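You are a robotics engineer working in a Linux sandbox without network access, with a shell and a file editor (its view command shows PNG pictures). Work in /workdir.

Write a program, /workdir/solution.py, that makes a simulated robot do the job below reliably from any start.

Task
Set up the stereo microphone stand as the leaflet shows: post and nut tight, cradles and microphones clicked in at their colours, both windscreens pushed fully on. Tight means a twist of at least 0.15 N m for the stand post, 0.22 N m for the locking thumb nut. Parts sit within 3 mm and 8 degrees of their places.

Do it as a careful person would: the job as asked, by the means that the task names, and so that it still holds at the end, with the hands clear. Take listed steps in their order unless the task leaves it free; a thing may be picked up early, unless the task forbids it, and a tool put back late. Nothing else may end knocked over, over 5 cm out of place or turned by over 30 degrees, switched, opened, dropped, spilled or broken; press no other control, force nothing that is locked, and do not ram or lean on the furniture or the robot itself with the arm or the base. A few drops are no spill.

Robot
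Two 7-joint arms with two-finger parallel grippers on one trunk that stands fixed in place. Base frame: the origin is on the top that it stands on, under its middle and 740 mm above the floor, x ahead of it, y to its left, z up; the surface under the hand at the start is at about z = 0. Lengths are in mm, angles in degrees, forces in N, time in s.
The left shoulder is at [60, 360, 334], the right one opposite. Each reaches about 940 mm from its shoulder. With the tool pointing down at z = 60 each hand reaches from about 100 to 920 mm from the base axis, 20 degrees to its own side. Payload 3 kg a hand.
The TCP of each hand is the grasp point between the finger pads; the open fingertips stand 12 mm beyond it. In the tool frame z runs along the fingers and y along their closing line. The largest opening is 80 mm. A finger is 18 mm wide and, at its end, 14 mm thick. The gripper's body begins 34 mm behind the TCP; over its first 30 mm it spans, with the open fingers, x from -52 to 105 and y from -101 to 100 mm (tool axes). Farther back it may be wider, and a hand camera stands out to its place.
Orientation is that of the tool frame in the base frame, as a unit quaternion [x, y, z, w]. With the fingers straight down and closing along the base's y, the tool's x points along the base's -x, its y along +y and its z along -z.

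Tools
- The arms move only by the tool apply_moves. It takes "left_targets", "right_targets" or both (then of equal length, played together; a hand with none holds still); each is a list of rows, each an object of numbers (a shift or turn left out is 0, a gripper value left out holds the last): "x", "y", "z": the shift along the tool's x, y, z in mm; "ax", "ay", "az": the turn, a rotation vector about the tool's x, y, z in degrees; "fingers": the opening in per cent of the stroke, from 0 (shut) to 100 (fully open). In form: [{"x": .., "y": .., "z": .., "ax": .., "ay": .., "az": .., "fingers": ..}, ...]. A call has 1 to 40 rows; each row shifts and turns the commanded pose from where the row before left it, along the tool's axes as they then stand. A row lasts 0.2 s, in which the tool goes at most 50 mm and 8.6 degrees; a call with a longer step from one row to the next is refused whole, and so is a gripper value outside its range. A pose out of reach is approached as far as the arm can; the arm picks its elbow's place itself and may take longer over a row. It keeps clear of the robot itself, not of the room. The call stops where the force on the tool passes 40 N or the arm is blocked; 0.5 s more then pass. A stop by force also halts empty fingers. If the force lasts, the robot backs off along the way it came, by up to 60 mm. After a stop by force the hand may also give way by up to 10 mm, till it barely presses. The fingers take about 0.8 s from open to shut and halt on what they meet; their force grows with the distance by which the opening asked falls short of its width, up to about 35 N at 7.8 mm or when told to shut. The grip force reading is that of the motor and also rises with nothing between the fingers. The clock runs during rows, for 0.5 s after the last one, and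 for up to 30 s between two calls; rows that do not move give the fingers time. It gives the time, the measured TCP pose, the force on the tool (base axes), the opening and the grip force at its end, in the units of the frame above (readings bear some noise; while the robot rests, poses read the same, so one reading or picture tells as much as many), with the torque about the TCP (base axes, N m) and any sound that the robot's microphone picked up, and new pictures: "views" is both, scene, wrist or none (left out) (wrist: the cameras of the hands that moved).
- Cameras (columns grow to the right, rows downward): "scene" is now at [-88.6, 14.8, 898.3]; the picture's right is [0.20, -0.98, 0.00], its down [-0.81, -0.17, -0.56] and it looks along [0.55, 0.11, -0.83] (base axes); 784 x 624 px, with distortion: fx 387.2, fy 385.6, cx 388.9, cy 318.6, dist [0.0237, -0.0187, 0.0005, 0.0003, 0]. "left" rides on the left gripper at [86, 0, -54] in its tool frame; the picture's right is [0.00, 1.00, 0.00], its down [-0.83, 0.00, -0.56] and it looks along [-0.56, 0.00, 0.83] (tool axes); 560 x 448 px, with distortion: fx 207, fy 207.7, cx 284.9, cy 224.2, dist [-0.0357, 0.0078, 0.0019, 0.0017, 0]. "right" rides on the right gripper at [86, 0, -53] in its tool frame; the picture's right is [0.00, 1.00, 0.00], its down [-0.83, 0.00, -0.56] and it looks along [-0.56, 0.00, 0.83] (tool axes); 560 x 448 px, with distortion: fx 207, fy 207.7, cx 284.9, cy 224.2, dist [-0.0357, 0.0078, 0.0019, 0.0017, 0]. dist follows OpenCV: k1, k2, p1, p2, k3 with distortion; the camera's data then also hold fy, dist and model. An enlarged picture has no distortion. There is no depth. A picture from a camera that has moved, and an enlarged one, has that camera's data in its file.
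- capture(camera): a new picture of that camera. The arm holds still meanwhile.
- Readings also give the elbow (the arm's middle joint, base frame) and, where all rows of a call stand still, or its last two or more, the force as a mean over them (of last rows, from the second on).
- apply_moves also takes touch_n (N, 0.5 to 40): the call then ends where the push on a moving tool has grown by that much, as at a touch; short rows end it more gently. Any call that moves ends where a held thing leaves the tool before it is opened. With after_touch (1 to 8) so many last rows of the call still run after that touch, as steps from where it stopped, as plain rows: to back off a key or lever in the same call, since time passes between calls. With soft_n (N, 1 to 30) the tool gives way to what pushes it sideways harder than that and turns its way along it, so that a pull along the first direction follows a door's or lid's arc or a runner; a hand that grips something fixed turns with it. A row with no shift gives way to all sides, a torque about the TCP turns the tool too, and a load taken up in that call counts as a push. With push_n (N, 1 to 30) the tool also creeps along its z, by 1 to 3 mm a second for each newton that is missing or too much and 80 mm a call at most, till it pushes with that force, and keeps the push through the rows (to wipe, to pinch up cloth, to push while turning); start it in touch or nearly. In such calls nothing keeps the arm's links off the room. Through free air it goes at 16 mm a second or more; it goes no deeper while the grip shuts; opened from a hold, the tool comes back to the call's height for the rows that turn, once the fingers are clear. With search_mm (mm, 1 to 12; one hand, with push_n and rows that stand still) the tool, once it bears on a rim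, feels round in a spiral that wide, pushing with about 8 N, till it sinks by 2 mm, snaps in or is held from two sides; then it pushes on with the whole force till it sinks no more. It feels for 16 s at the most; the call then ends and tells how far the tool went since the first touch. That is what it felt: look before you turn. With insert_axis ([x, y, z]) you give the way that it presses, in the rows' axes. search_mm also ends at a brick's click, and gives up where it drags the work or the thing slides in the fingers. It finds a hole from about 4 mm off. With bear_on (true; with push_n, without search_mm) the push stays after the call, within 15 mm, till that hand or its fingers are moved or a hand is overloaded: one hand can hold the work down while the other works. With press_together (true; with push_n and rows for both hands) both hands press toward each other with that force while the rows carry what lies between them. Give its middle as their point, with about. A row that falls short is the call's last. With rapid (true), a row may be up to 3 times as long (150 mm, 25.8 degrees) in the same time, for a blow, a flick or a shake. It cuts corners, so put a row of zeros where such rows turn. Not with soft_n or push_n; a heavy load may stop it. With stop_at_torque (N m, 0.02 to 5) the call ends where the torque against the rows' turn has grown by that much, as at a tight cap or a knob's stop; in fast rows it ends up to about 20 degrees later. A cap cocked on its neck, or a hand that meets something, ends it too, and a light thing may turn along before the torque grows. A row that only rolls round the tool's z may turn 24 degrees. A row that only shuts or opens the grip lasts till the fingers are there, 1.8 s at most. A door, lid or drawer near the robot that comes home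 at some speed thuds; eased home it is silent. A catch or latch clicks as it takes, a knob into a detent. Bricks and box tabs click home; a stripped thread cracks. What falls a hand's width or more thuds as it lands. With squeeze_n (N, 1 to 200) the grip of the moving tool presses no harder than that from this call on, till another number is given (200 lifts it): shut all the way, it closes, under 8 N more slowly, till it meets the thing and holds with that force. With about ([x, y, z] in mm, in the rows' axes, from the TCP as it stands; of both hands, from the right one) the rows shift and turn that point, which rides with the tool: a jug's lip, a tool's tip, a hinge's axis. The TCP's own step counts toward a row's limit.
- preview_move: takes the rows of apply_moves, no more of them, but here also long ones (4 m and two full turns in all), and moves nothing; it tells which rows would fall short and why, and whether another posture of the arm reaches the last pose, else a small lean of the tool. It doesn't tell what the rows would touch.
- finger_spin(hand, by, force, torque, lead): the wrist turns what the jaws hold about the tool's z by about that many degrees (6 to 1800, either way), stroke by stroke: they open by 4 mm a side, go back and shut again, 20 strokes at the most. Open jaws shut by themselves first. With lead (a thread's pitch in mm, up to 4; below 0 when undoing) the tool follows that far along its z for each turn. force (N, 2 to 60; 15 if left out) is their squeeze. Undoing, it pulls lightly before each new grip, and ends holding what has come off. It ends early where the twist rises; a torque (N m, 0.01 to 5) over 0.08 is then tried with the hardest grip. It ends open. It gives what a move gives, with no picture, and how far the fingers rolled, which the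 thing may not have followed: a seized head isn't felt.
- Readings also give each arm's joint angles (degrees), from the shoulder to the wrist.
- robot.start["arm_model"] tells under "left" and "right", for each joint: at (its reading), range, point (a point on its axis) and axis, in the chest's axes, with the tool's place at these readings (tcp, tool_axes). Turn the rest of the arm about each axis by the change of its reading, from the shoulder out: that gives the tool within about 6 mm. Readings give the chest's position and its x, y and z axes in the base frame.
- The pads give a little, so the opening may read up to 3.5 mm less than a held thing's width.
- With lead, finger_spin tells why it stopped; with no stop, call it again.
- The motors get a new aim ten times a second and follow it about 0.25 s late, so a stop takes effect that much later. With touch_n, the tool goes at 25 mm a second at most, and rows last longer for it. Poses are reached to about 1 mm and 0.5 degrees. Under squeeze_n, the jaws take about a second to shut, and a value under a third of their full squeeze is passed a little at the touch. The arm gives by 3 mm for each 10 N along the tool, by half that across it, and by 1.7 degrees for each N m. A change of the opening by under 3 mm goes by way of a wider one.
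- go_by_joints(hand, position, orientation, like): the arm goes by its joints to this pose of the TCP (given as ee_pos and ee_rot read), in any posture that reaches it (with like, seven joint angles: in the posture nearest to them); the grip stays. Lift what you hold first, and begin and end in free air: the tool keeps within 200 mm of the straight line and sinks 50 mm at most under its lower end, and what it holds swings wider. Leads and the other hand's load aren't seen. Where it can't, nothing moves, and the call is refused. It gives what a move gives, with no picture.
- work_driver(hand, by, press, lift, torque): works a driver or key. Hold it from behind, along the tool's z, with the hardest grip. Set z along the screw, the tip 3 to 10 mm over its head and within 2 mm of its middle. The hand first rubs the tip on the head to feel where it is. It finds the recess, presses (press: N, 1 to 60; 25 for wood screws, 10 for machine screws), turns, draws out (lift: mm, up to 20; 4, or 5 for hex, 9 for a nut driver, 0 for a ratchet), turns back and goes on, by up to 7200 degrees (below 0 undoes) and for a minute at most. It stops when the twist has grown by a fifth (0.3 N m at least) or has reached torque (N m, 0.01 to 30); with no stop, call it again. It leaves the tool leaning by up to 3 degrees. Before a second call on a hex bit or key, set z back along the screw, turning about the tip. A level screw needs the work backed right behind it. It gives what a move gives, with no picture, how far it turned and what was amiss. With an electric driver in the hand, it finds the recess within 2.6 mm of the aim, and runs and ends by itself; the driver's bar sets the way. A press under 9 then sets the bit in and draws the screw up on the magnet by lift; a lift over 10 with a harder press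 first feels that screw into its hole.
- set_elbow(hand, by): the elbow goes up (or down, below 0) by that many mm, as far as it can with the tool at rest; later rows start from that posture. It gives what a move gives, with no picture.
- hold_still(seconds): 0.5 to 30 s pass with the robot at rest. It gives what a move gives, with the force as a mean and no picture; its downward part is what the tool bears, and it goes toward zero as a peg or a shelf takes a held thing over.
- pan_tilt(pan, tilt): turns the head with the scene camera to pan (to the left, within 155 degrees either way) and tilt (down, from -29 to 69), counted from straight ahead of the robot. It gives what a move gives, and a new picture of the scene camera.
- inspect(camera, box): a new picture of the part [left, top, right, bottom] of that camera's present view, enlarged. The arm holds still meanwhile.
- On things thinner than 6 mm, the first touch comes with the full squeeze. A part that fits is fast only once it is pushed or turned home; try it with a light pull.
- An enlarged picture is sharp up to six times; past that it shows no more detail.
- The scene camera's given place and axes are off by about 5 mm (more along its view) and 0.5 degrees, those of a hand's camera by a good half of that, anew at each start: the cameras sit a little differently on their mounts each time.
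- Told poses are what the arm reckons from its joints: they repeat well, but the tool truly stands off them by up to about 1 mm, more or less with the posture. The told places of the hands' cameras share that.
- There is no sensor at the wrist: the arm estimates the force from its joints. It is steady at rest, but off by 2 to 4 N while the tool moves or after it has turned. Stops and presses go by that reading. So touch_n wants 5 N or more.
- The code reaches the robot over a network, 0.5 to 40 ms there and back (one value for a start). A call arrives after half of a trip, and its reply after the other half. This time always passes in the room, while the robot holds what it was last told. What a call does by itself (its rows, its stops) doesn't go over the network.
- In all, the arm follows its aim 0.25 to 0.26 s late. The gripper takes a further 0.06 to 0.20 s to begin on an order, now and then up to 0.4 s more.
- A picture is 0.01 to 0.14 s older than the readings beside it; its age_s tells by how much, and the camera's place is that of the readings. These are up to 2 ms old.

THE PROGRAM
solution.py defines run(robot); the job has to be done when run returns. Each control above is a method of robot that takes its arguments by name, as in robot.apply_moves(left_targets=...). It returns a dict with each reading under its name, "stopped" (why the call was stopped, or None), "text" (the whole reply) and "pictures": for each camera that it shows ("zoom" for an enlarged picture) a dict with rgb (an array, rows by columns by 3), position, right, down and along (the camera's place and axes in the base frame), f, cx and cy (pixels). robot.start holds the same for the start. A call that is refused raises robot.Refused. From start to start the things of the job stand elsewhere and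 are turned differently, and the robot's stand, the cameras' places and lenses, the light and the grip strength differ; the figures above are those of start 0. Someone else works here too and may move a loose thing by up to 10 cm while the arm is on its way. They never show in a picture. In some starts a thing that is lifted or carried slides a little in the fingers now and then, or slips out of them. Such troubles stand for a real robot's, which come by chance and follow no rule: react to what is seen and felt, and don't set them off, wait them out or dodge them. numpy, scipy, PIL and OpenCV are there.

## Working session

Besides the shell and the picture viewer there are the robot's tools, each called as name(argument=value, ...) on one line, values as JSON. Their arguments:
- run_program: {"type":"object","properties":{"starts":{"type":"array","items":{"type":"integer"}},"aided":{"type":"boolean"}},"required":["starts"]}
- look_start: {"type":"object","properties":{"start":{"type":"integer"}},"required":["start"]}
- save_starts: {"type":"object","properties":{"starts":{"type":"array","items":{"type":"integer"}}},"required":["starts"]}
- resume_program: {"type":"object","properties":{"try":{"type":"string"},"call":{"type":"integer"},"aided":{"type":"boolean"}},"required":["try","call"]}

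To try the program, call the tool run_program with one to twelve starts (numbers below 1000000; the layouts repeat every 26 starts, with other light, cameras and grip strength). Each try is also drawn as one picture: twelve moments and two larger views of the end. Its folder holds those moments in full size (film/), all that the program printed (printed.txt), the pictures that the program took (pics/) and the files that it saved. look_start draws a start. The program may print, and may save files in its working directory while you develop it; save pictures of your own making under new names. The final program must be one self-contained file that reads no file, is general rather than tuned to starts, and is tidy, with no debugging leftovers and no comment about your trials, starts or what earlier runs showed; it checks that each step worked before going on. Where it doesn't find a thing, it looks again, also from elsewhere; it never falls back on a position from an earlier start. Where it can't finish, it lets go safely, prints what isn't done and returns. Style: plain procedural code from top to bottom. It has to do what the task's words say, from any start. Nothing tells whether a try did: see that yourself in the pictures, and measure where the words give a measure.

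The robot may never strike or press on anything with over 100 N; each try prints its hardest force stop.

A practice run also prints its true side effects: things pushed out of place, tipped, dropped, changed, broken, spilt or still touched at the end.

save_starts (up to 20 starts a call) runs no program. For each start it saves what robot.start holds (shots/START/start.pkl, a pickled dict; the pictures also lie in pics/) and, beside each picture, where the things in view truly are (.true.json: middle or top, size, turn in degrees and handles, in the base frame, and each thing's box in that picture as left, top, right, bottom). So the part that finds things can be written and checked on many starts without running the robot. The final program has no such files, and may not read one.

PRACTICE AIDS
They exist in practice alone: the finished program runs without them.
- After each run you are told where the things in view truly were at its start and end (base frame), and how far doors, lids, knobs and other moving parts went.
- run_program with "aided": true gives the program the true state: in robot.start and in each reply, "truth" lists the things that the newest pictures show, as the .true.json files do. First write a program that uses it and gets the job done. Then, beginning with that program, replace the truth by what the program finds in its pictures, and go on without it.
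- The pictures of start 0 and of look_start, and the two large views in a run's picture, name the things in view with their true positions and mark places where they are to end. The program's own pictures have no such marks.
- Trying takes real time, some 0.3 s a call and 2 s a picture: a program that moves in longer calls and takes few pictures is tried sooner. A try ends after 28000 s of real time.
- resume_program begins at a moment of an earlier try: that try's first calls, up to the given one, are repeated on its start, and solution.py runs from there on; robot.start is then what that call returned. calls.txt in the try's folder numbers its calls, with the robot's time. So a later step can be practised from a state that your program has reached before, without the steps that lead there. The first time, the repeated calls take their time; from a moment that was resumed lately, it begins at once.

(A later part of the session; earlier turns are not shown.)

run_program(starts=[143,144,146,147,148,149,150,151,152,153,154,155])

```text
start 143: the program ran to its end; ended at 1272 s after 711 calls; force stops 0; side effects: none; picture: runs/050_start143/film.png
truly, at the start (base frame, mm): microphone stand foot middle [518.0, 70.0, 30.0], turned 90.0 degrees; damping ring middle [410.0, 176.0, 14.0], turned -103.0 degrees; stereo bar middle [448.0, 300.0, 31.0], turned 90.0 degrees; foam windscreen middle [464.0, -217.0, 32.0], turned 90.0 degrees; foam windscreen middle [464.0, -157.0, 32.0], turned 90.0 degrees; stand post middle [443.0, -90.0, 71.0], turned 90.0 degrees; locking thumb nut middle [704.0, 215.0, 17.0], turned -43.0 degrees; microphone cradle middle [557.0, 290.0, 28.0], turned 76.0 degrees; white banded microphone middle [583.0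, -109.0, 24.0], turned 120.0 degrees; microphone cradle middle [536.0, 211.0, 28.0], turned -112.0 degrees; red banded microphone middle [693.0, -194.0, 19.0], turned -177.0 degrees; microphone caddy middle [533.0, -150.0, 19.0], turned 90.0 degrees; bar rest middle [448.0, 300.0, 15.0], turned 90.0 degrees; microphone project board middle [553.0, 70.0, 5.0], turned 90.0 degrees; green patch plug middle [421.0, -371.0, 7.0], turned 71.0 degrees; green patch plug middle [421.0, -419.0, 7.0], turned -71.0 degrees
truly, at the end (base frame, mm): microphone stand foot middle [518.0, 70.0, 30.0], turned 90.0 degrees; damping ring middle [519.0, 70.0, 134.0], turned 24.0 degrees; stereo bar middle [519.0, 70.0, 148.0], turned -23.0 degrees; foam windscreen middle [428.0, 48.0, 179.0], turned -23.0 degrees; foam windscreen middle [566.0, -11.0, 179.0], turned -23.0 degrees; stand post middle [518.0, 70.0, 96.0], turned 98.0 degrees; locking thumb nut middle [518.0, 70.0, 154.0], turned -75.0 degrees; microphone cradle middle [450.0, 99.0, 166.0], turned -23.0 degrees; white banded microphone middle [449.0, 97.0, 180.0], turned -23.0 degrees; microphone cradle middle [588.0, 40.0, 166.0], turned -23.0 degrees; red banded microphone middle [587.0, 38.0, 180.0], turned -23.0 degrees; green patch plug middle [421.0, -419.0, 7.0], turned -71.0 degrees; green patch plug middle [421.0, -371.0, 7.0], turned 71.0 degrees; bar rest middle [448.0, 300.0, 15.0], turned 90.0 degrees; green synthesiser lead middle [312.0, -395.0, 3.0]; microphone caddy middle [533.0, -147.0, 19.0], turned 90.0 degrees
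The post is on.
The ring is on.
The bar is on.
The nut is on.
The red cradle is on.
The white cradle is on.
The red microphone is on.
Setback: the white microphone sits 3.0 mm off its place.
The white microphone is on.
The first windscreen is on.
The second windscreen is on.
The stand is set up.

start 144: the program ran to its end; ended at 1353 s after 762 calls; force stops 0; side effects: none; picture: runs/050_start144/film.png
truly, at the start (base frame, mm): microphone stand foot middle [638.0, 70.0, 30.0], turned -147.0 degrees; damping ring middle [700.0, 225.0, 14.0], turned 110.0 degrees; stereo bar middle [448.0, 300.0, 31.0], turned 90.0 degrees; foam windscreen middle [464.0, -217.0, 32.0], turned 90.0 degrees; foam windscreen middle [464.0, -157.0, 32.0], turned 90.0 degrees; stand post middle [443.0, -90.0, 71.0], turned 90.0 degrees; locking thumb nut middle [625.0, 328.0, 17.0], turned -41.0 degrees; microphone cradle middle [551.0, 363.0, 28.0], turned 41.0 degrees; white banded microphone middle [580.0, -120.0, 24.0], turned -99.0 degrees; microphone cradle middle [551.0, 235.0, 28.0], turned -1.0 degrees; red banded microphone middle [575.0, -255.0, 23.0], turned 1.0 degrees; microphone caddy middle [533.0, -150.0, 19.0], turned 90.0 degrees; bar rest middle [448.0, 300.0, 15.0], turned 90.0 degrees; green patch plug middle [421.0, -371.0, 7.0], turned 71.0 degrees; green patch plug middle [421.0, -419.0, 7.0], turned -71.0 degrees; microphone project board middle [553.0, 70.0, 5.0], turned 90.0 degrees
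truly, at the end (base frame, mm): microphone stand foot middle [638.0, 70.0, 30.0], turned -148.0 degrees; damping ring middle [638.0, 70.0, 134.0], turned 100.0 degrees; stereo bar middle [639.0, 70.0, 148.0], turned -10.0 degrees; foam windscreen middle [556.0, 27.0, 179.0], turned -9.0 degrees; foam windscreen middle [704.0, 2.0, 179.0], turned -9.0 degrees; stand post middle [638.0, 70.0, 96.0], turned 95.0 degrees; locking thumb nut middle [638.0, 70.0, 154.0], turned -89.0 degrees; microphone cradle middle [565.0, 82.0, 166.0], turned -9.0 degrees; white banded microphone middle [565.0, 80.0, 180.0], turned -9.0 degrees; microphone cradle middle [713.0, 57.0, 166.0], turned -9.0 degrees; red banded microphone middle [712.0, 55.0, 180.0], turned -9.0 degrees; green patch plug middle [421.0, -419.0, 7.0], turned -71.0 degrees; green patch plug middle [421.0, -371.0, 7.0], turned 71.0 degrees; bar rest middle [448.0, 300.0, 15.0], turned 90.0 degrees; green synthesiser lead middle [312.0, -395.0, 3.0]; microphone caddy middle [533.0, -150.0, 19.0], turned 90.0 degrees
The post is on.
The ring is on.
The bar is on.
The nut is on.
Setback: the red cradle slipped out of the fingers.
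Setback: the left arm was stopped in row 2 (left hand): the held thing left the tool; the commanded pose is now the measured one.
The white cradle is on.
The red cradle is on.
Setback: the right arm does not reach [745.  83. 232.].
The white microphone is on.
The red microphone is on.
The first windscreen is on.
The second windscreen is on.
The stand is set up.

start 146: the program ran to its end; ended at 1149 s after 665 calls; force stops 0; side effects: none; picture: runs/050_start146/film.png
truly, at the start (base frame, mm): microphone stand foot middle [526.0, 4.0, 30.0], turned 94.0 degrees; damping ring middle [550.0, 186.0, 14.0], turned 59.0 degrees; stereo bar middle [353.0, 216.0, 31.0], turned 91.0 degrees; foam windscreen middle [375.0, -301.0, 32.0], turned 91.0 degrees; foam windscreen middle [375.0, -241.0, 32.0], turned 91.0 degrees; stand post middle [353.0, -174.0, 71.0], turned 91.0 degrees; locking thumb nut middle [577.0, 134.0, 17.0], turned -1.0 degrees; microphone cradle middle [475.0, 333.0, 28.0], turned -64.0 degrees; white banded microphone middle [537.0, -195.0, 24.0], turned -142.0 degrees; microphone cradle middle [467.0, 171.0, 28.0], turned 53.0 degrees; red banded microphone middle [501.0, -296.0, 31.0], turned 91.0 degrees; bar rest middle [353.0, 216.0, 15.0], turned 91.0 degrees; microphone project board middle [461.0, -13.0, 5.0], turned 91.0 degrees; microphone caddy middle [444.0, -233.0, 19.0], turned 91.0 degrees
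truly, at the end (base frame, mm): microphone stand foot middle [526.0, 4.0, 30.0], turned 94.0 degrees; damping ring middle [526.0, 4.0, 134.0], turned 39.0 degrees; stereo bar middle [526.0, 3.0, 148.0], turned -20.0 degrees; foam windscreen middle [578.0, -75.0, 179.0], turned -20.0 degrees; foam windscreen middle [437.0, -24.0, 179.0], turned -20.0 degrees; stand post middle [526.0, 4.0, 96.0], turned 104.0 degrees; locking thumb nut middle [526.0, 4.0, 154.0], turned -10.0 degrees; microphone cradle middle [456.0, 29.0, 166.0], turned -20.0 degrees; white banded microphone middle [455.0, 27.0, 180.0], turned -20.0 degrees; microphone cradle middle [597.0, -22.0, 166.0], turned -20.0 degrees; red banded microphone middle [596.0, -24.0, 180.0], turned -20.0 degrees; green patch plug middle [321.0, -471.0, 7.0], turned 71.0 degrees; green patch plug middle [321.0, -519.0, 7.0], turned -71.0 degrees; microphone caddy middle [443.0, -234.0, 19.0], turned 91.0 degrees; bar rest middle [353.0, 216.0, 15.0], turned 91.0 degrees; green synthesiser lead middle [212.0, -495.0, 3.0]
The post is on.
The ring is on.
The bar is on.
The nut is on.
The red cradle is on.
The white cradle is on.
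The red microphone is on.
The white microphone is on.
The first windscreen is on.
The second windscreen is on.
The stand is set up.

start 147: the program ran to its end; ended at 1021 s after 593 calls; force stops 0; side effects: none; picture: runs/050_start147/film.png
truly, at the start (base frame, mm): microphone stand foot middle [521.0, -3.0, 30.0], turned 155.0 degrees; damping ring middle [637.0, 169.0, 14.0], turned -83.0 degrees; stereo bar middle [404.0, 220.0, 31.0], turned 90.0 degrees; foam windscreen middle [423.0, -297.0, 32.0], turned 91.0 degrees; foam windscreen middle [423.0, -237.0, 32.0], turned 91.0 degrees; stand post middle [402.0, -170.0, 71.0], turned 90.0 degrees; locking thumb nut middle [583.0, 227.0, 17.0], turned 37.0 degrees; microphone cradle middle [499.0, 303.0, 28.0], turned -20.0 degrees; white banded microphone middle [549.0, -192.0, 24.0], turned -13.0 degrees; microphone cradle middle [514.0, 203.0, 28.0], turned 86.0 degrees; red banded microphone middle [643.0, -289.0, 19.0], turned 176.0 degrees; microphone project board middle [511.0, -9.0, 5.0], turned 90.0 degrees; microphone caddy middle [492.0, -229.0, 19.0], turned 90.0 degrees; bar rest middle [404.0, 220.0, 15.0], turned 90.0 degrees
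truly, at the end (base frame, mm): microphone stand foot middle [521.0, -4.0, 30.0], turned 155.0 degrees; damping ring middle [521.0, -3.0, 134.0], turned -72.0 degrees; stereo bar middle [522.0, -4.0, 148.0], turned -19.0 degrees; foam windscreen middle [574.0, -81.0, 179.0], turned -19.0 degrees; foam windscreen middle [433.0, -32.0, 179.0], turned -19.0 degrees; stand post middle [521.0, -4.0, 96.0], turned 103.0 degrees; locking thumb nut middle [521.0, -4.0, 154.0], turned -20.0 degrees; microphone cradle middle [451.0, 21.0, 166.0], turned -19.0 degrees; white banded microphone middle [450.0, 19.0, 180.0], turned -19.0 degrees; microphone cradle middle [593.0, -28.0, 166.0], turned -19.0 degrees; red banded microphone middle [592.0, -30.0, 180.0], turned -19.0 degrees; green patch plug middle [371.0, -471.0, 7.0], turned 71.0 degrees; green patch plug middle [371.0, -519.0, 7.0], turned -71.0 degrees; microphone caddy middle [492.0, -230.0, 19.0], turned 91.0 degrees; green synthesiser lead middle [262.0, -495.0, 3.0]; bar rest middle [404.0, 220.0, 15.0], turned 90.0 degrees
The post is on.
The ring is on.
The bar is on.
The nut is on.
The red cradle is on.
The white cradle is on.
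The red microphone is on.
The white microphone is on.
The first windscreen is on.
The second windscreen is on.
The stand is set up.

start 148: the program ran to its end; ended at 1162 s after 681 calls; force stops 0; side effects: none; picture: runs/050_start148/film.png
truly, at the start (base frame, mm): microphone stand foot middle [411.0, -20.0, 30.0], turned -53.0 degrees; damping ring middle [426.0, 334.0, 14.0], turned 38.0 degrees; stereo bar middle [348.0, 200.0, 31.0], turned 90.0 degrees; foam windscreen middle [364.0, -317.0, 32.0], turned 90.0 degrees; foam windscreen middle [364.0, -257.0, 32.0], turned 90.0 degrees; stand post middle [343.0, -190.0, 71.0], turned 90.0 degrees; locking thumb nut middle [552.0, 201.0, 17.0], turned -32.0 degrees; microphone cradle middle [410.0, 229.0, 28.0], turned 84.0 degrees; white banded microphone middle [433.0, -264.0, 24.0], turned 6.0 degrees; microphone cradle middle [415.0, 122.0, 28.0], turned -101.0 degrees; red banded microphone middle [496.0, -414.0, 19.0], turned -155.0 degrees; microphone caddy middle [433.0, -250.0, 19.0], turned 90.0 degrees; bar rest middle [348.0, 200.0, 15.0], turned 90.0 degrees; microphone project board middle [453.0, -30.0, 5.0], turned 90.0 degrees; green patch plug middle [321.0, -471.0, 7.0], turned 71.0 degrees; green patch plug middle [321.0, -519.0, 7.0], turned -71.0 degrees
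truly, at the end (base frame, mm): microphone stand foot middle [411.0, -21.0, 30.0], turned -53.0 degrees; damping ring middle [411.0, -21.0, 134.0], turned -33.0 degrees; stereo bar middle [411.0, -21.0, 148.0], turned -26.0 degrees; foam windscreen middle [455.0, -105.0, 179.0], turned -26.0 degrees; foam windscreen middle [320.0, -39.0, 179.0], turned -26.0 degrees; stand post middle [411.0, -21.0, 96.0], turned 109.0 degrees; locking thumb nut middle [411.0, -21.0, 154.0], turned -82.0 degrees; microphone cradle middle [344.0, 11.0, 166.0], turned -26.0 degrees; white banded microphone middle [343.0, 10.0, 180.0], turned -26.0 degrees; microphone cradle middle [479.0, -54.0, 166.0], turned -26.0 degrees; red banded microphone middle [478.0, -56.0, 180.0], turned -25.0 degrees; green patch plug middle [321.0, -471.0, 7.0], turned 71.0 degrees; green patch plug middle [321.0, -519.0, 7.0], turned -71.0 degrees; microphone caddy middle [433.0, -252.0, 19.0], turned 90.0 degrees; bar rest middle [348.0, 200.0, 15.0], turned 90.0 degrees; green synthesiser lead middle [212.0, -495.0, 3.0]
The post is on.
The ring is on.
The bar is on.
The nut is on.
The red cradle is on.
Setback: the white cradle has moved.
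The white cradle is on.
The red microphone is on.
The white microphone is on.
The first windscreen is on.
The second windscreen is on.
The stand is set up.

start 149: the program ran to its end; ended at 1086 s after 594 calls; force stops 0; side effects: none; picture: runs/050_start149/film.png
truly, at the start (base frame, mm): microphone stand foot middle [542.0, 17.0, 30.0], turned 144.0 degrees; damping ring middle [600.0, 352.0, 14.0], turned 115.0 degrees; stereo bar middle [448.0, 250.0, 31.0], turned 90.0 degrees; foam windscreen middle [464.0, -267.0, 32.0], turned 90.0 degrees; foam windscreen middle [464.0, -207.0, 32.0], turned 90.0 degrees; stand post middle [443.0, -140.0, 71.0], turned 90.0 degrees; locking thumb nut middle [691.0, 142.0, 17.0], turned 93.0 degrees; microphone cradle middle [546.0, 256.0, 28.0], turned 126.0 degrees; white banded microphone middle [585.0, -167.0, 24.0], turned 168.0 degrees; microphone cradle middle [548.0, 154.0, 28.0], turned 61.0 degrees; red banded microphone middle [590.0, -264.0, 31.0], turned 90.0 degrees; microphone caddy middle [533.0, -200.0, 19.0], turned 90.0 degrees; bar rest middle [448.0, 250.0, 15.0], turned 90.0 degrees; microphone project board middle [553.0, 20.0, 5.0], turned 90.0 degrees; green patch plug middle [421.0, -421.0, 7.0], turned 71.0 degrees; green patch plug middle [421.0, -469.0, 7.0], turned -71.0 degrees
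truly, at the end (base frame, mm): microphone stand foot middle [542.0, 17.0, 30.0], turned 144.0 degrees; damping ring middle [543.0, 17.0, 134.0], turned 68.0 degrees; stereo bar middle [543.0, 17.0, 148.0], turned -18.0 degrees; foam windscreen middle [597.0, -60.0, 179.0], turned -18.0 degrees; foam windscreen middle [455.0, -14.0, 179.0], turned -18.0 degrees; stand post middle [542.0, 17.0, 96.0], turned 104.0 degrees; locking thumb nut middle [542.0, 17.0, 154.0], turned 49.0 degrees; microphone cradle middle [472.0, 40.0, 166.0], turned -18.0 degrees; white banded microphone middle [471.0, 38.0, 180.0], turned -18.0 degrees; microphone cradle middle [615.0, -6.0, 166.0], turned -18.0 degrees; red banded microphone middle [614.0, -8.0, 180.0], turned -18.0 degrees; green patch plug middle [421.0, -421.0, 7.0], turned 71.0 degrees; green patch plug middle [421.0, -469.0, 7.0], turned -71.0 degrees; green synthesiser lead middle [312.0, -445.0, 3.0]; bar rest middle [448.0, 250.0, 15.0], turned 90.0 degrees; microphone caddy middle [533.0, -200.0, 19.0], turned 90.0 degrees
The post is on.
The ring is on.
The bar is on.
The nut is on.
The red cradle is on.
The white cradle is on.
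The red microphone is on.
The white microphone is on.
The first windscreen is on.
The second windscreen is on.
The stand is set up.

start 150: the program ran to its end; ended at 1240 s after 732 calls; force stops 0; side effects: none; picture: runs/050_start150/film.png
truly, at the start (base frame, mm): microphone stand foot middle [437.0, 78.0, 30.0], turned -11.0 degrees; damping ring middle [632.0, 116.0, 14.0], turned 113.0 degrees; stereo bar middle [398.0, 300.0, 31.0], turned 90.0 degrees; foam windscreen middle [414.0, -217.0, 32.0], turned 90.0 degrees; foam windscreen middle [414.0, -157.0, 32.0], turned 90.0 degrees; stand post middle [393.0, -90.0, 71.0], turned 90.0 degrees; locking thumb nut middle [601.0, 217.0, 17.0], turned 178.0 degrees; microphone cradle middle [549.0, 395.0, 28.0], turned -34.0 degrees; white banded microphone middle [584.0, -117.0, 24.0], turned -159.0 degrees; microphone cradle middle [467.0, 281.0, 28.0], turned -156.0 degrees; red banded microphone middle [565.0, -270.0, 19.0], turned 103.0 degrees; microphone caddy middle [483.0, -150.0, 19.0], turned 90.0 degrees; bar rest middle [398.0, 300.0, 15.0], turned 90.0 degrees; microphone project board middle [503.0, 70.0, 5.0], turned 90.0 degrees; green patch plug middle [371.0, -371.0, 7.0], turned 71.0 degrees
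truly, at the end (base frame, mm): microphone stand foot middle [438.0, 78.0, 30.0], turned -11.0 degrees; damping ring middle [437.0, 78.0, 134.0], turned 97.0 degrees; stereo bar middle [439.0, 78.0, 148.0], turned -37.0 degrees; foam windscreen middle [465.0, -12.0, 179.0], turned -37.0 degrees; foam windscreen middle [345.0, 78.0, 179.0], turned -37.0 degrees; stand post middle [438.0, 78.0, 96.0], turned 90.0 degrees; locking thumb nut middle [438.0, 78.0, 154.0], turned 134.0 degrees; microphone cradle middle [378.0, 123.0, 166.0], turned -37.0 degrees; white banded microphone middle [377.0, 121.0, 180.0], turned -37.0 degrees; microphone cradle middle [499.0, 33.0, 166.0], turned -37.0 degrees; red banded microphone middle [497.0, 31.0, 180.0], turned -37.0 degrees; green patch plug middle [371.0, -419.0, 7.0], turned -71.0 degrees; green patch plug middle [371.0, -371.0, 7.0], turned 71.0 degrees; bar rest middle [398.0, 300.0, 15.0], turned 90.0 degrees; green synthesiser lead middle [262.0, -395.0, 3.0]; microphone caddy middle [483.0, -150.0, 19.0], turned 90.0 degrees
The post is on.
The ring is on.
The bar is on.
The nut is on.
The red cradle is on.
The white cradle is on.
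The red microphone is on.
The white microphone is on.
The first windscreen is on.
The second windscreen is on.
The stand is set up.

start 151: the program ran to its end; ended at 1106 s after 634 calls; force stops 0; side effects: none; picture: runs/050_start151/film.png
truly, at the start (base frame, mm): microphone stand foot middle [593.0, 67.0, 30.0], turned 84.0 degrees; damping ring middle [604.0, 343.0, 14.0], turned 67.0 degrees; stereo bar middle [398.0, 300.0, 31.0], turned 90.0 degrees; foam windscreen middle [414.0, -217.0, 32.0], turned 90.0 degrees; foam windscreen middle [414.0, -157.0, 32.0], turned 90.0 degrees; stand post middle [393.0, -90.0, 71.0], turned 90.0 degrees; locking thumb nut middle [620.0, 257.0, 17.0], turned 9.0 degrees; microphone cradle middle [507.0, 321.0, 28.0], turned 109.0 degrees; white banded microphone middle [606.0, -144.0, 24.0], turned 32.0 degrees; microphone cradle middle [507.0, 260.0, 28.0], turned -22.0 degrees; red banded microphone middle [564.0, -298.0, 21.0], turned 179.0 degrees; microphone caddy middle [483.0, -150.0, 19.0], turned 90.0 degrees; bar rest middle [398.0, 300.0, 15.0], turned 90.0 degrees; green patch plug middle [371.0, -371.0, 7.0], turned 71.0 degrees; microphone project board middle [503.0, 70.0, 5.0], turned 90.0 degrees; microphone stand leaflet middle [222.0, 107.0, 133.0], turned 88.0 degrees
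truly, at the end (base frame, mm): microphone stand foot middle [592.0, 66.0, 30.0], turned 83.0 degrees; damping ring middle [593.0, 66.0, 134.0], turned 32.0 degrees; stereo bar middle [593.0, 66.0, 148.0], turned -21.0 degrees; foam windscreen middle [503.0, 41.0, 179.0], turned -21.0 degrees; foam windscreen middle [643.0, -13.0, 179.0], turned -21.0 degrees; stand post middle [592.0, 66.0, 96.0], turned 91.0 degrees; locking thumb nut middle [592.0, 66.0, 154.0], turned -22.0 degrees; microphone cradle middle [523.0, 93.0, 166.0], turned -21.0 degrees; white banded microphone middle [522.0, 91.0, 180.0], turned -21.0 degrees; microphone cradle middle [663.0, 39.0, 166.0], turned -21.0 degrees; red banded microphone middle [662.0, 37.0, 180.0], turned -21.0 degrees; green patch plug middle [371.0, -419.0, 7.0], turned -71.0 degrees; green patch plug middle [371.0, -371.0, 7.0], turned 71.0 degrees; bar rest middle [398.0, 300.0, 15.0], turned 90.0 degrees; green synthesiser lead middle [262.0, -395.0, 3.0]; microphone caddy middle [483.0, -151.0, 19.0], turned 90.0 degrees
The post is on.
The ring is on.
The bar is on.
The nut is on.
The red cradle is on.
The white cradle is on.
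The red microphone is on.
The white microphone is on.
The first windscreen is on.
The second windscreen is on.
Setback: the nut did not hold its twist.
The stand is set up.

start 152: the program ran to its end; ended at 1286 s after 782 calls; force stops 0; side effects: none; picture: runs/050_start152/film.png
truly, at the start (base frame, mm): microphone stand foot middle [529.0, 92.0, 30.0], turned 167.0 degrees; damping ring middle [661.0, 95.0, 14.0], turned 165.0 degrees; stereo bar middle [398.0, 300.0, 31.0], turned 90.0 degrees; foam windscreen middle [414.0, -217.0, 32.0], turned 90.0 degrees; foam windscreen middle [414.0, -157.0, 32.0], turned 90.0 degrees; stand post middle [393.0, -90.0, 71.0], turned 90.0 degrees; locking thumb nut middle [649.0, 262.0, 17.0], turned 28.0 degrees; microphone cradle middle [471.0, 310.0, 28.0], turned 178.0 degrees; white banded microphone middle [540.0, -154.0, 31.0], turned 90.0 degrees; microphone cradle middle [519.0, 279.0, 28.0], turned 152.0 degrees; red banded microphone middle [570.0, -298.0, 19.0], turned -100.0 degrees; microphone caddy middle [483.0, -150.0, 19.0], turned 90.0 degrees; bar rest middle [398.0, 300.0, 15.0], turned 90.0 degrees; microphone project board middle [503.0, 70.0, 5.0], turned 90.0 degrees; green patch plug middle [371.0, -371.0, 7.0], turned 71.0 degrees; green patch plug middle [371.0, -419.0, 7.0], turned -71.0 degrees
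truly, at the end (base frame, mm): microphone stand foot middle [529.0, 91.0, 30.0], turned 166.0 degrees; damping ring middle [528.0, 91.0, 134.0], turned 169.0 degrees; stereo bar middle [529.0, 90.0, 148.0], turned -25.0 degrees; foam windscreen middle [573.0, 8.0, 179.0], turned -25.0 degrees; foam windscreen middle [437.0, 72.0, 179.0], turned -25.0 degrees; stand post middle [529.0, 91.0, 96.0], turned 82.0 degrees; locking thumb nut middle [529.0, 91.0, 154.0], turned -5.0 degrees; microphone cradle middle [461.0, 122.0, 166.0], turned -26.0 degrees; white banded microphone middle [460.0, 121.0, 180.0], turned -26.0 degrees; microphone cradle middle [597.0, 59.0, 166.0], turned -26.0 degrees; red banded microphone middle [596.0, 57.0, 180.0], turned -25.0 degrees; green patch plug middle [371.0, -419.0, 7.0], turned -71.0 degrees; green patch plug middle [371.0, -371.0, 7.0], turned 71.0 degrees; bar rest middle [398.0, 300.0, 15.0], turned 90.0 degrees; green synthesiser lead middle [262.0, -395.0, 3.0]; microphone caddy middle [483.0, -150.0, 19.0], turned 90.0 degrees
The post is on.
The ring is on.
Setback: the bar slipped out of the fingers.
Setback: the left arm was stopped in row 1 (left hand): the held thing left the tool; the commanded pose is now the measured one.
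The bar is on.
The nut is on.
The red cradle is on.
The white cradle is on.
The red microphone is on.
The white microphone is on.
The first windscreen is on.
The second windscreen is on.
The stand is set up.

start 153: the program ran to its end; ended at 1166 s after 670 calls; force stops 0; side effects: none; picture: runs/050_start153/film.png
truly, at the start (base frame, mm): microphone stand foot middle [613.0, 91.0, 30.0], turned 72.0 degrees; damping ring middle [637.0, 383.0, 14.0], turned -45.0 degrees; stereo bar middle [448.0, 300.0, 31.0], turned 90.0 degrees; foam windscreen middle [464.0, -217.0, 32.0], turned 90.0 degrees; foam windscreen middle [464.0, -157.0, 32.0], turned 90.0 degrees; stand post middle [443.0, -90.0, 71.0], turned 90.0 degrees; locking thumb nut middle [700.0, 252.0, 17.0], turned -24.0 degrees; microphone cradle middle [538.0, 345.0, 28.0], turned 90.0 degrees; white banded microphone middle [594.0, -108.0, 24.0], turned -113.0 degrees; microphone cradle middle [566.0, 280.0, 28.0], turned -97.0 degrees; red banded microphone middle [578.0, -291.0, 19.0], turned 72.0 degrees; bar rest middle [448.0, 300.0, 15.0], turned 90.0 degrees; microphone caddy middle [533.0, -150.0, 19.0], turned 90.0 degrees; microphone project board middle [553.0, 70.0, 5.0], turned 90.0 degrees; green patch plug middle [421.0, -371.0, 7.0], turned 71.0 degrees; green patch plug middle [421.0, -419.0, 7.0], turned -71.0 degrees
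truly, at the end (base frame, mm): microphone stand foot middle [614.0, 91.0, 30.0], turned 71.0 degrees; damping ring middle [613.0, 90.0, 134.0], turned -74.0 degrees; stereo bar middle [614.0, 90.0, 148.0], turned -13.0 degrees; foam windscreen middle [674.0, 18.0, 179.0], turned -13.0 degrees; foam windscreen middle [528.0, 52.0, 179.0], turned -13.0 degrees; stand post middle [614.0, 91.0, 96.0], turned 107.0 degrees; locking thumb nut middle [614.0, 91.0, 154.0], turned -65.0 degrees; microphone cradle middle [541.0, 107.0, 166.0], turned -13.0 degrees; white banded microphone middle [541.0, 105.0, 180.0], turned -13.0 degrees; microphone cradle middle [687.0, 73.0, 166.0], turned -13.0 degrees; red banded microphone middle [687.0, 71.0, 180.0], turned -12.0 degrees; green patch plug middle [421.0, -419.0, 7.0], turned -71.0 degrees; green patch plug middle [421.0, -371.0, 7.0], turned 71.0 degrees; bar rest middle [448.0, 300.0, 15.0], turned 90.0 degrees; green synthesiser lead middle [312.0, -395.0, 3.0]; microphone caddy middle [533.0, -150.0, 19.0], turned 90.0 degrees
The post is on.
The ring is on.
The bar is on.
The nut is on.
The red cradle is on.
The white cradle is on.
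The red microphone is on.
The white microphone is on.
The first windscreen is on.
The second windscreen is on.
The stand is set up.

start 154: the program ran to its end; ended at 1039 s after 591 calls; force stops 0; side effects: none; picture: runs/050_start154/film.png
truly, at the start (base frame, mm): microphone stand foot middle [522.0, -3.0, 30.0], turned 69.0 degrees; damping ring middle [657.0, -68.0, 14.0], turned 142.0 degrees; stereo bar middle [402.0, 216.0, 31.0], turned 90.0 degrees; foam windscreen middle [419.0, -301.0, 32.0], turned 90.0 degrees; foam windscreen middle [419.0, -241.0, 32.0], turned 90.0 degrees; stand post middle [398.0, -174.0, 71.0], turned 90.0 degrees; locking thumb nut middle [610.0, 278.0, 17.0], turned 145.0 degrees; microphone cradle middle [487.0, 317.0, 28.0], turned 56.0 degrees; white banded microphone middle [545.0, -238.0, 31.0], turned 90.0 degrees; microphone cradle middle [490.0, 163.0, 28.0], turned 65.0 degrees; red banded microphone middle [545.0, -298.0, 31.0], turned 90.0 degrees; microphone caddy middle [488.0, -234.0, 19.0], turned 90.0 degrees; bar rest middle [402.0, 216.0, 15.0], turned 90.0 degrees; microphone project board middle [507.0, -14.0, 5.0], turned 90.0 degrees; microphone stand leaflet middle [219.0, 14.0, 133.0], turned 88.0 degrees; green patch plug middle [371.0, -471.0, 7.0], turned 71.0 degrees
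truly, at the end (base frame, mm): microphone stand foot middle [522.0, -5.0, 30.0], turned 67.0 degrees; damping ring middle [522.0, -5.0, 134.0], turned 141.0 degrees; stereo bar middle [522.0, -5.0, 148.0], turned -22.0 degrees; foam windscreen middle [570.0, -85.0, 179.0], turned -22.0 degrees; foam windscreen middle [431.0, -28.0, 179.0], turned -23.0 degrees; stand post middle [522.0, -5.0, 96.0], turned 101.0 degrees; locking thumb nut middle [522.0, -5.0, 154.0], turned 73.0 degrees; microphone cradle middle [453.0, 24.0, 166.0], turned -23.0 degrees; white banded microphone middle [452.0, 22.0, 180.0], turned -23.0 degrees; microphone cradle middle [591.0, -34.0, 166.0], turned -22.0 degrees; red banded microphone middle [590.0, -35.0, 180.0], turned -22.0 degrees; green patch plug middle [371.0, -471.0, 7.0], turned 71.0 degrees; green patch plug middle [371.0, -519.0, 7.0], turned -71.0 degrees; microphone caddy middle [488.0, -235.0, 19.0], turned 90.0 degrees; green synthesiser lead middle [262.0, -495.0, 3.0]; bar rest middle [402.0, 215.0, 15.0], turned 90.0 degrees
The post is on.
The ring is on.
The bar is on.
The nut is on.
Setback: the red cradle has moved.
The white cradle is on.
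The red cradle is on.
The red microphone is on.
The white microphone is on.
The first windscreen is on.
The second windscreen is on.
The stand is set up.

start 155: the program ran to its end; ended at 1216 s after 722 calls; force stops 0; side effects: none; picture: runs/050_start155/film.png
truly, at the start (base frame, mm): microphone stand foot middle [646.0, -20.0, 30.0], turned -22.0 degrees; damping ring middle [491.0, -98.0, 14.0], turned -66.0 degrees; stereo bar middle [456.0, 212.0, 31.0], turned 90.0 degrees; foam windscreen middle [469.0, -305.0, 32.0], turned 90.0 degrees; foam windscreen middle [469.0, -245.0, 32.0], turned 90.0 degrees; stand post middle [449.0, -178.0, 71.0], turned 90.0 degrees; locking thumb nut middle [592.0, 189.0, 17.0], turned 163.0 degrees; microphone cradle middle [547.0, 257.0, 28.0], turned 90.0 degrees; white banded microphone middle [584.0, -208.0, 24.0], turned -94.0 degrees; microphone cradle middle [565.0, 117.0, 28.0], turned -164.0 degrees; red banded microphone middle [639.0, -279.0, 24.0], turned -85.0 degrees; bar rest middle [456.0, 212.0, 15.0], turned 90.0 degrees; microphone caddy middle [538.0, -238.0, 19.0], turned 90.0 degrees; microphone project board middle [560.0, -19.0, 5.0], turned 90.0 degrees; microphone stand leaflet middle [268.0, -78.0, 133.0], turned 93.0 degrees; green patch plug middle [421.0, -471.0, 7.0], turned 71.0 degrees
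truly, at the end (base frame, mm): microphone stand foot middle [647.0, -20.0, 30.0], turned -23.0 degrees; damping ring middle [647.0, -20.0, 134.0], turned -89.0 degrees; stereo bar middle [648.0, -20.0, 148.0], turned -9.0 degrees; foam windscreen middle [713.0, -87.0, 179.0], turned -9.0 degrees; foam windscreen middle [565.0, -64.0, 179.0], turned -9.0 degrees; stand post middle [647.0, -20.0, 96.0], turned 86.0 degrees; locking thumb nut middle [647.0, -20.0, 154.0], turned 175.0 degrees; microphone cradle middle [574.0, -8.0, 166.0], turned -8.0 degrees; white banded microphone middle [573.0, -10.0, 180.0], turned -9.0 degrees; microphone cradle middle [722.0, -32.0, 166.0], turned -9.0 degrees; red banded microphone middle [722.0, -34.0, 180.0], turned -9.0 degrees; green patch plug middle [421.0, -471.0, 7.0], turned 71.0 degrees; green patch plug middle [421.0, -519.0, 7.0], turned -71.0 degrees; green synthesiser lead middle [312.0, -495.0, 3.0]; microphone caddy middle [538.0, -239.0, 19.0], turned 90.0 degrees; bar rest middle [457.0, 212.0, 15.0], turned 90.0 degrees
The post is on.
The ring is on.
The bar is on.
The nut is on.
The red cradle is on.
Setback: the white cradle has moved.
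The white cradle is on.
The red microphone is on.
The white microphone is on.
The first windscreen is on.
The second windscreen is on.
The stand is set up.
```

```bash
cd /workdir && md5sum solution.py runs/050_start155/solution.py && python3 - <<'E'
import cv2,glob,numpy as np
rows=[]
for s in (144,152):
    ps=sorted(glob.glob(f'runs/050_start{s}/pics/*.png'))
    fs=[sorted(glob.glob(f'runs/050_start{s}/film/*.png'))[-1],ps[-6],ps[-1]]
    rows.append(np.hstack([cv2.resize(cv2.imread(f),(500,400)) for f in fs]))
cv2.imwrite('m3.png',np.vstack(rows))
E
tail -8 runs/050_start151/calls.txt | cut -c1-220
```

```text
c6d179fe476c612c6dc23ce518c4afb8  solution.py
c6d179fe476c612c6dc23ce518c4afb8  runs/050_start155/solution.py
627 1084.0 s apply_moves
628 1084.9 s apply_moves
629 1086.4 s apply_moves
630 1098.0 s finger_spin
631 1099.3 s apply_moves
632 1102.6 s apply_moves
633 1104.9 s apply_moves
634 1106.0 s apply_moves
```

View /workdir/m3.png

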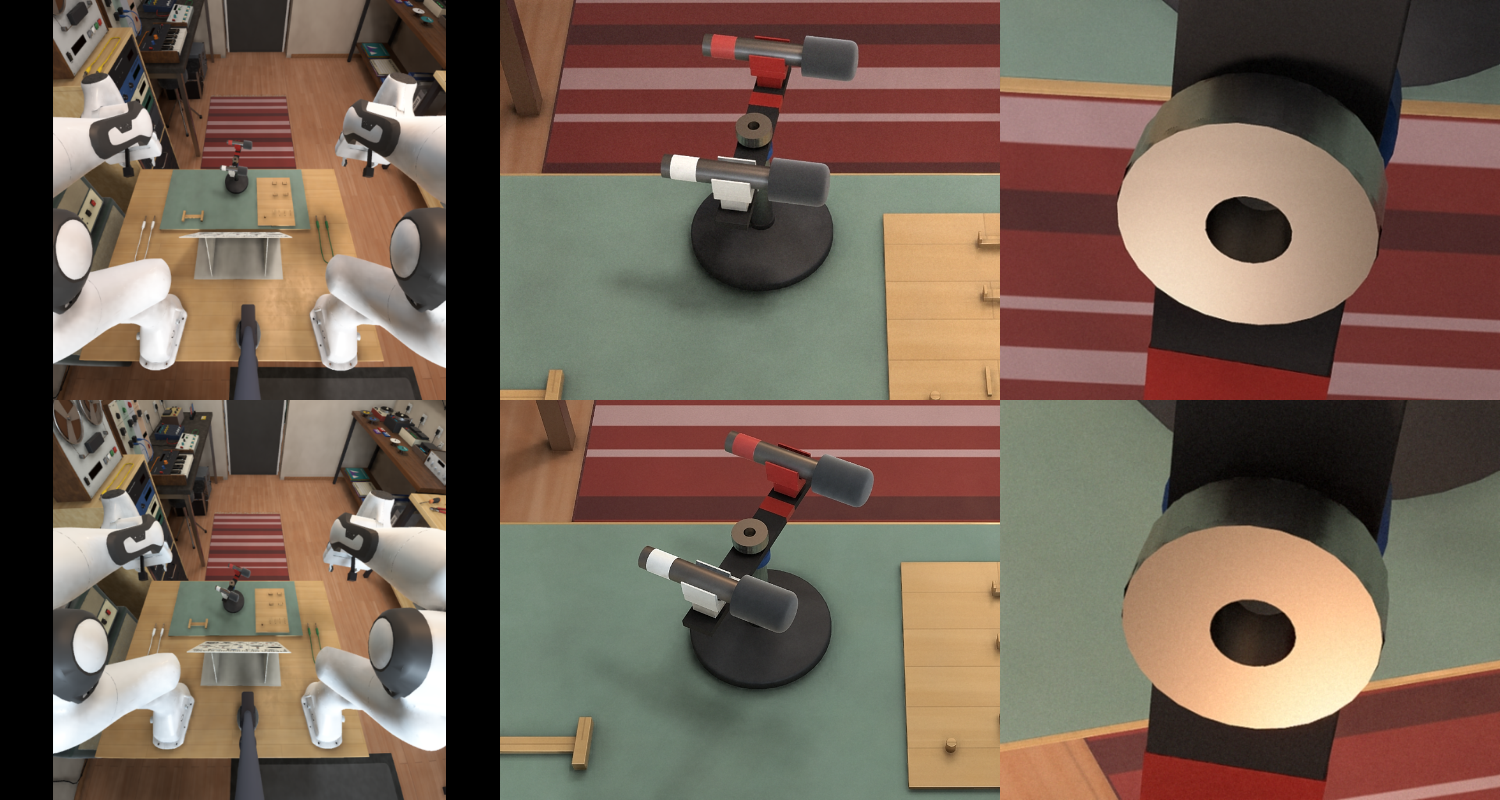

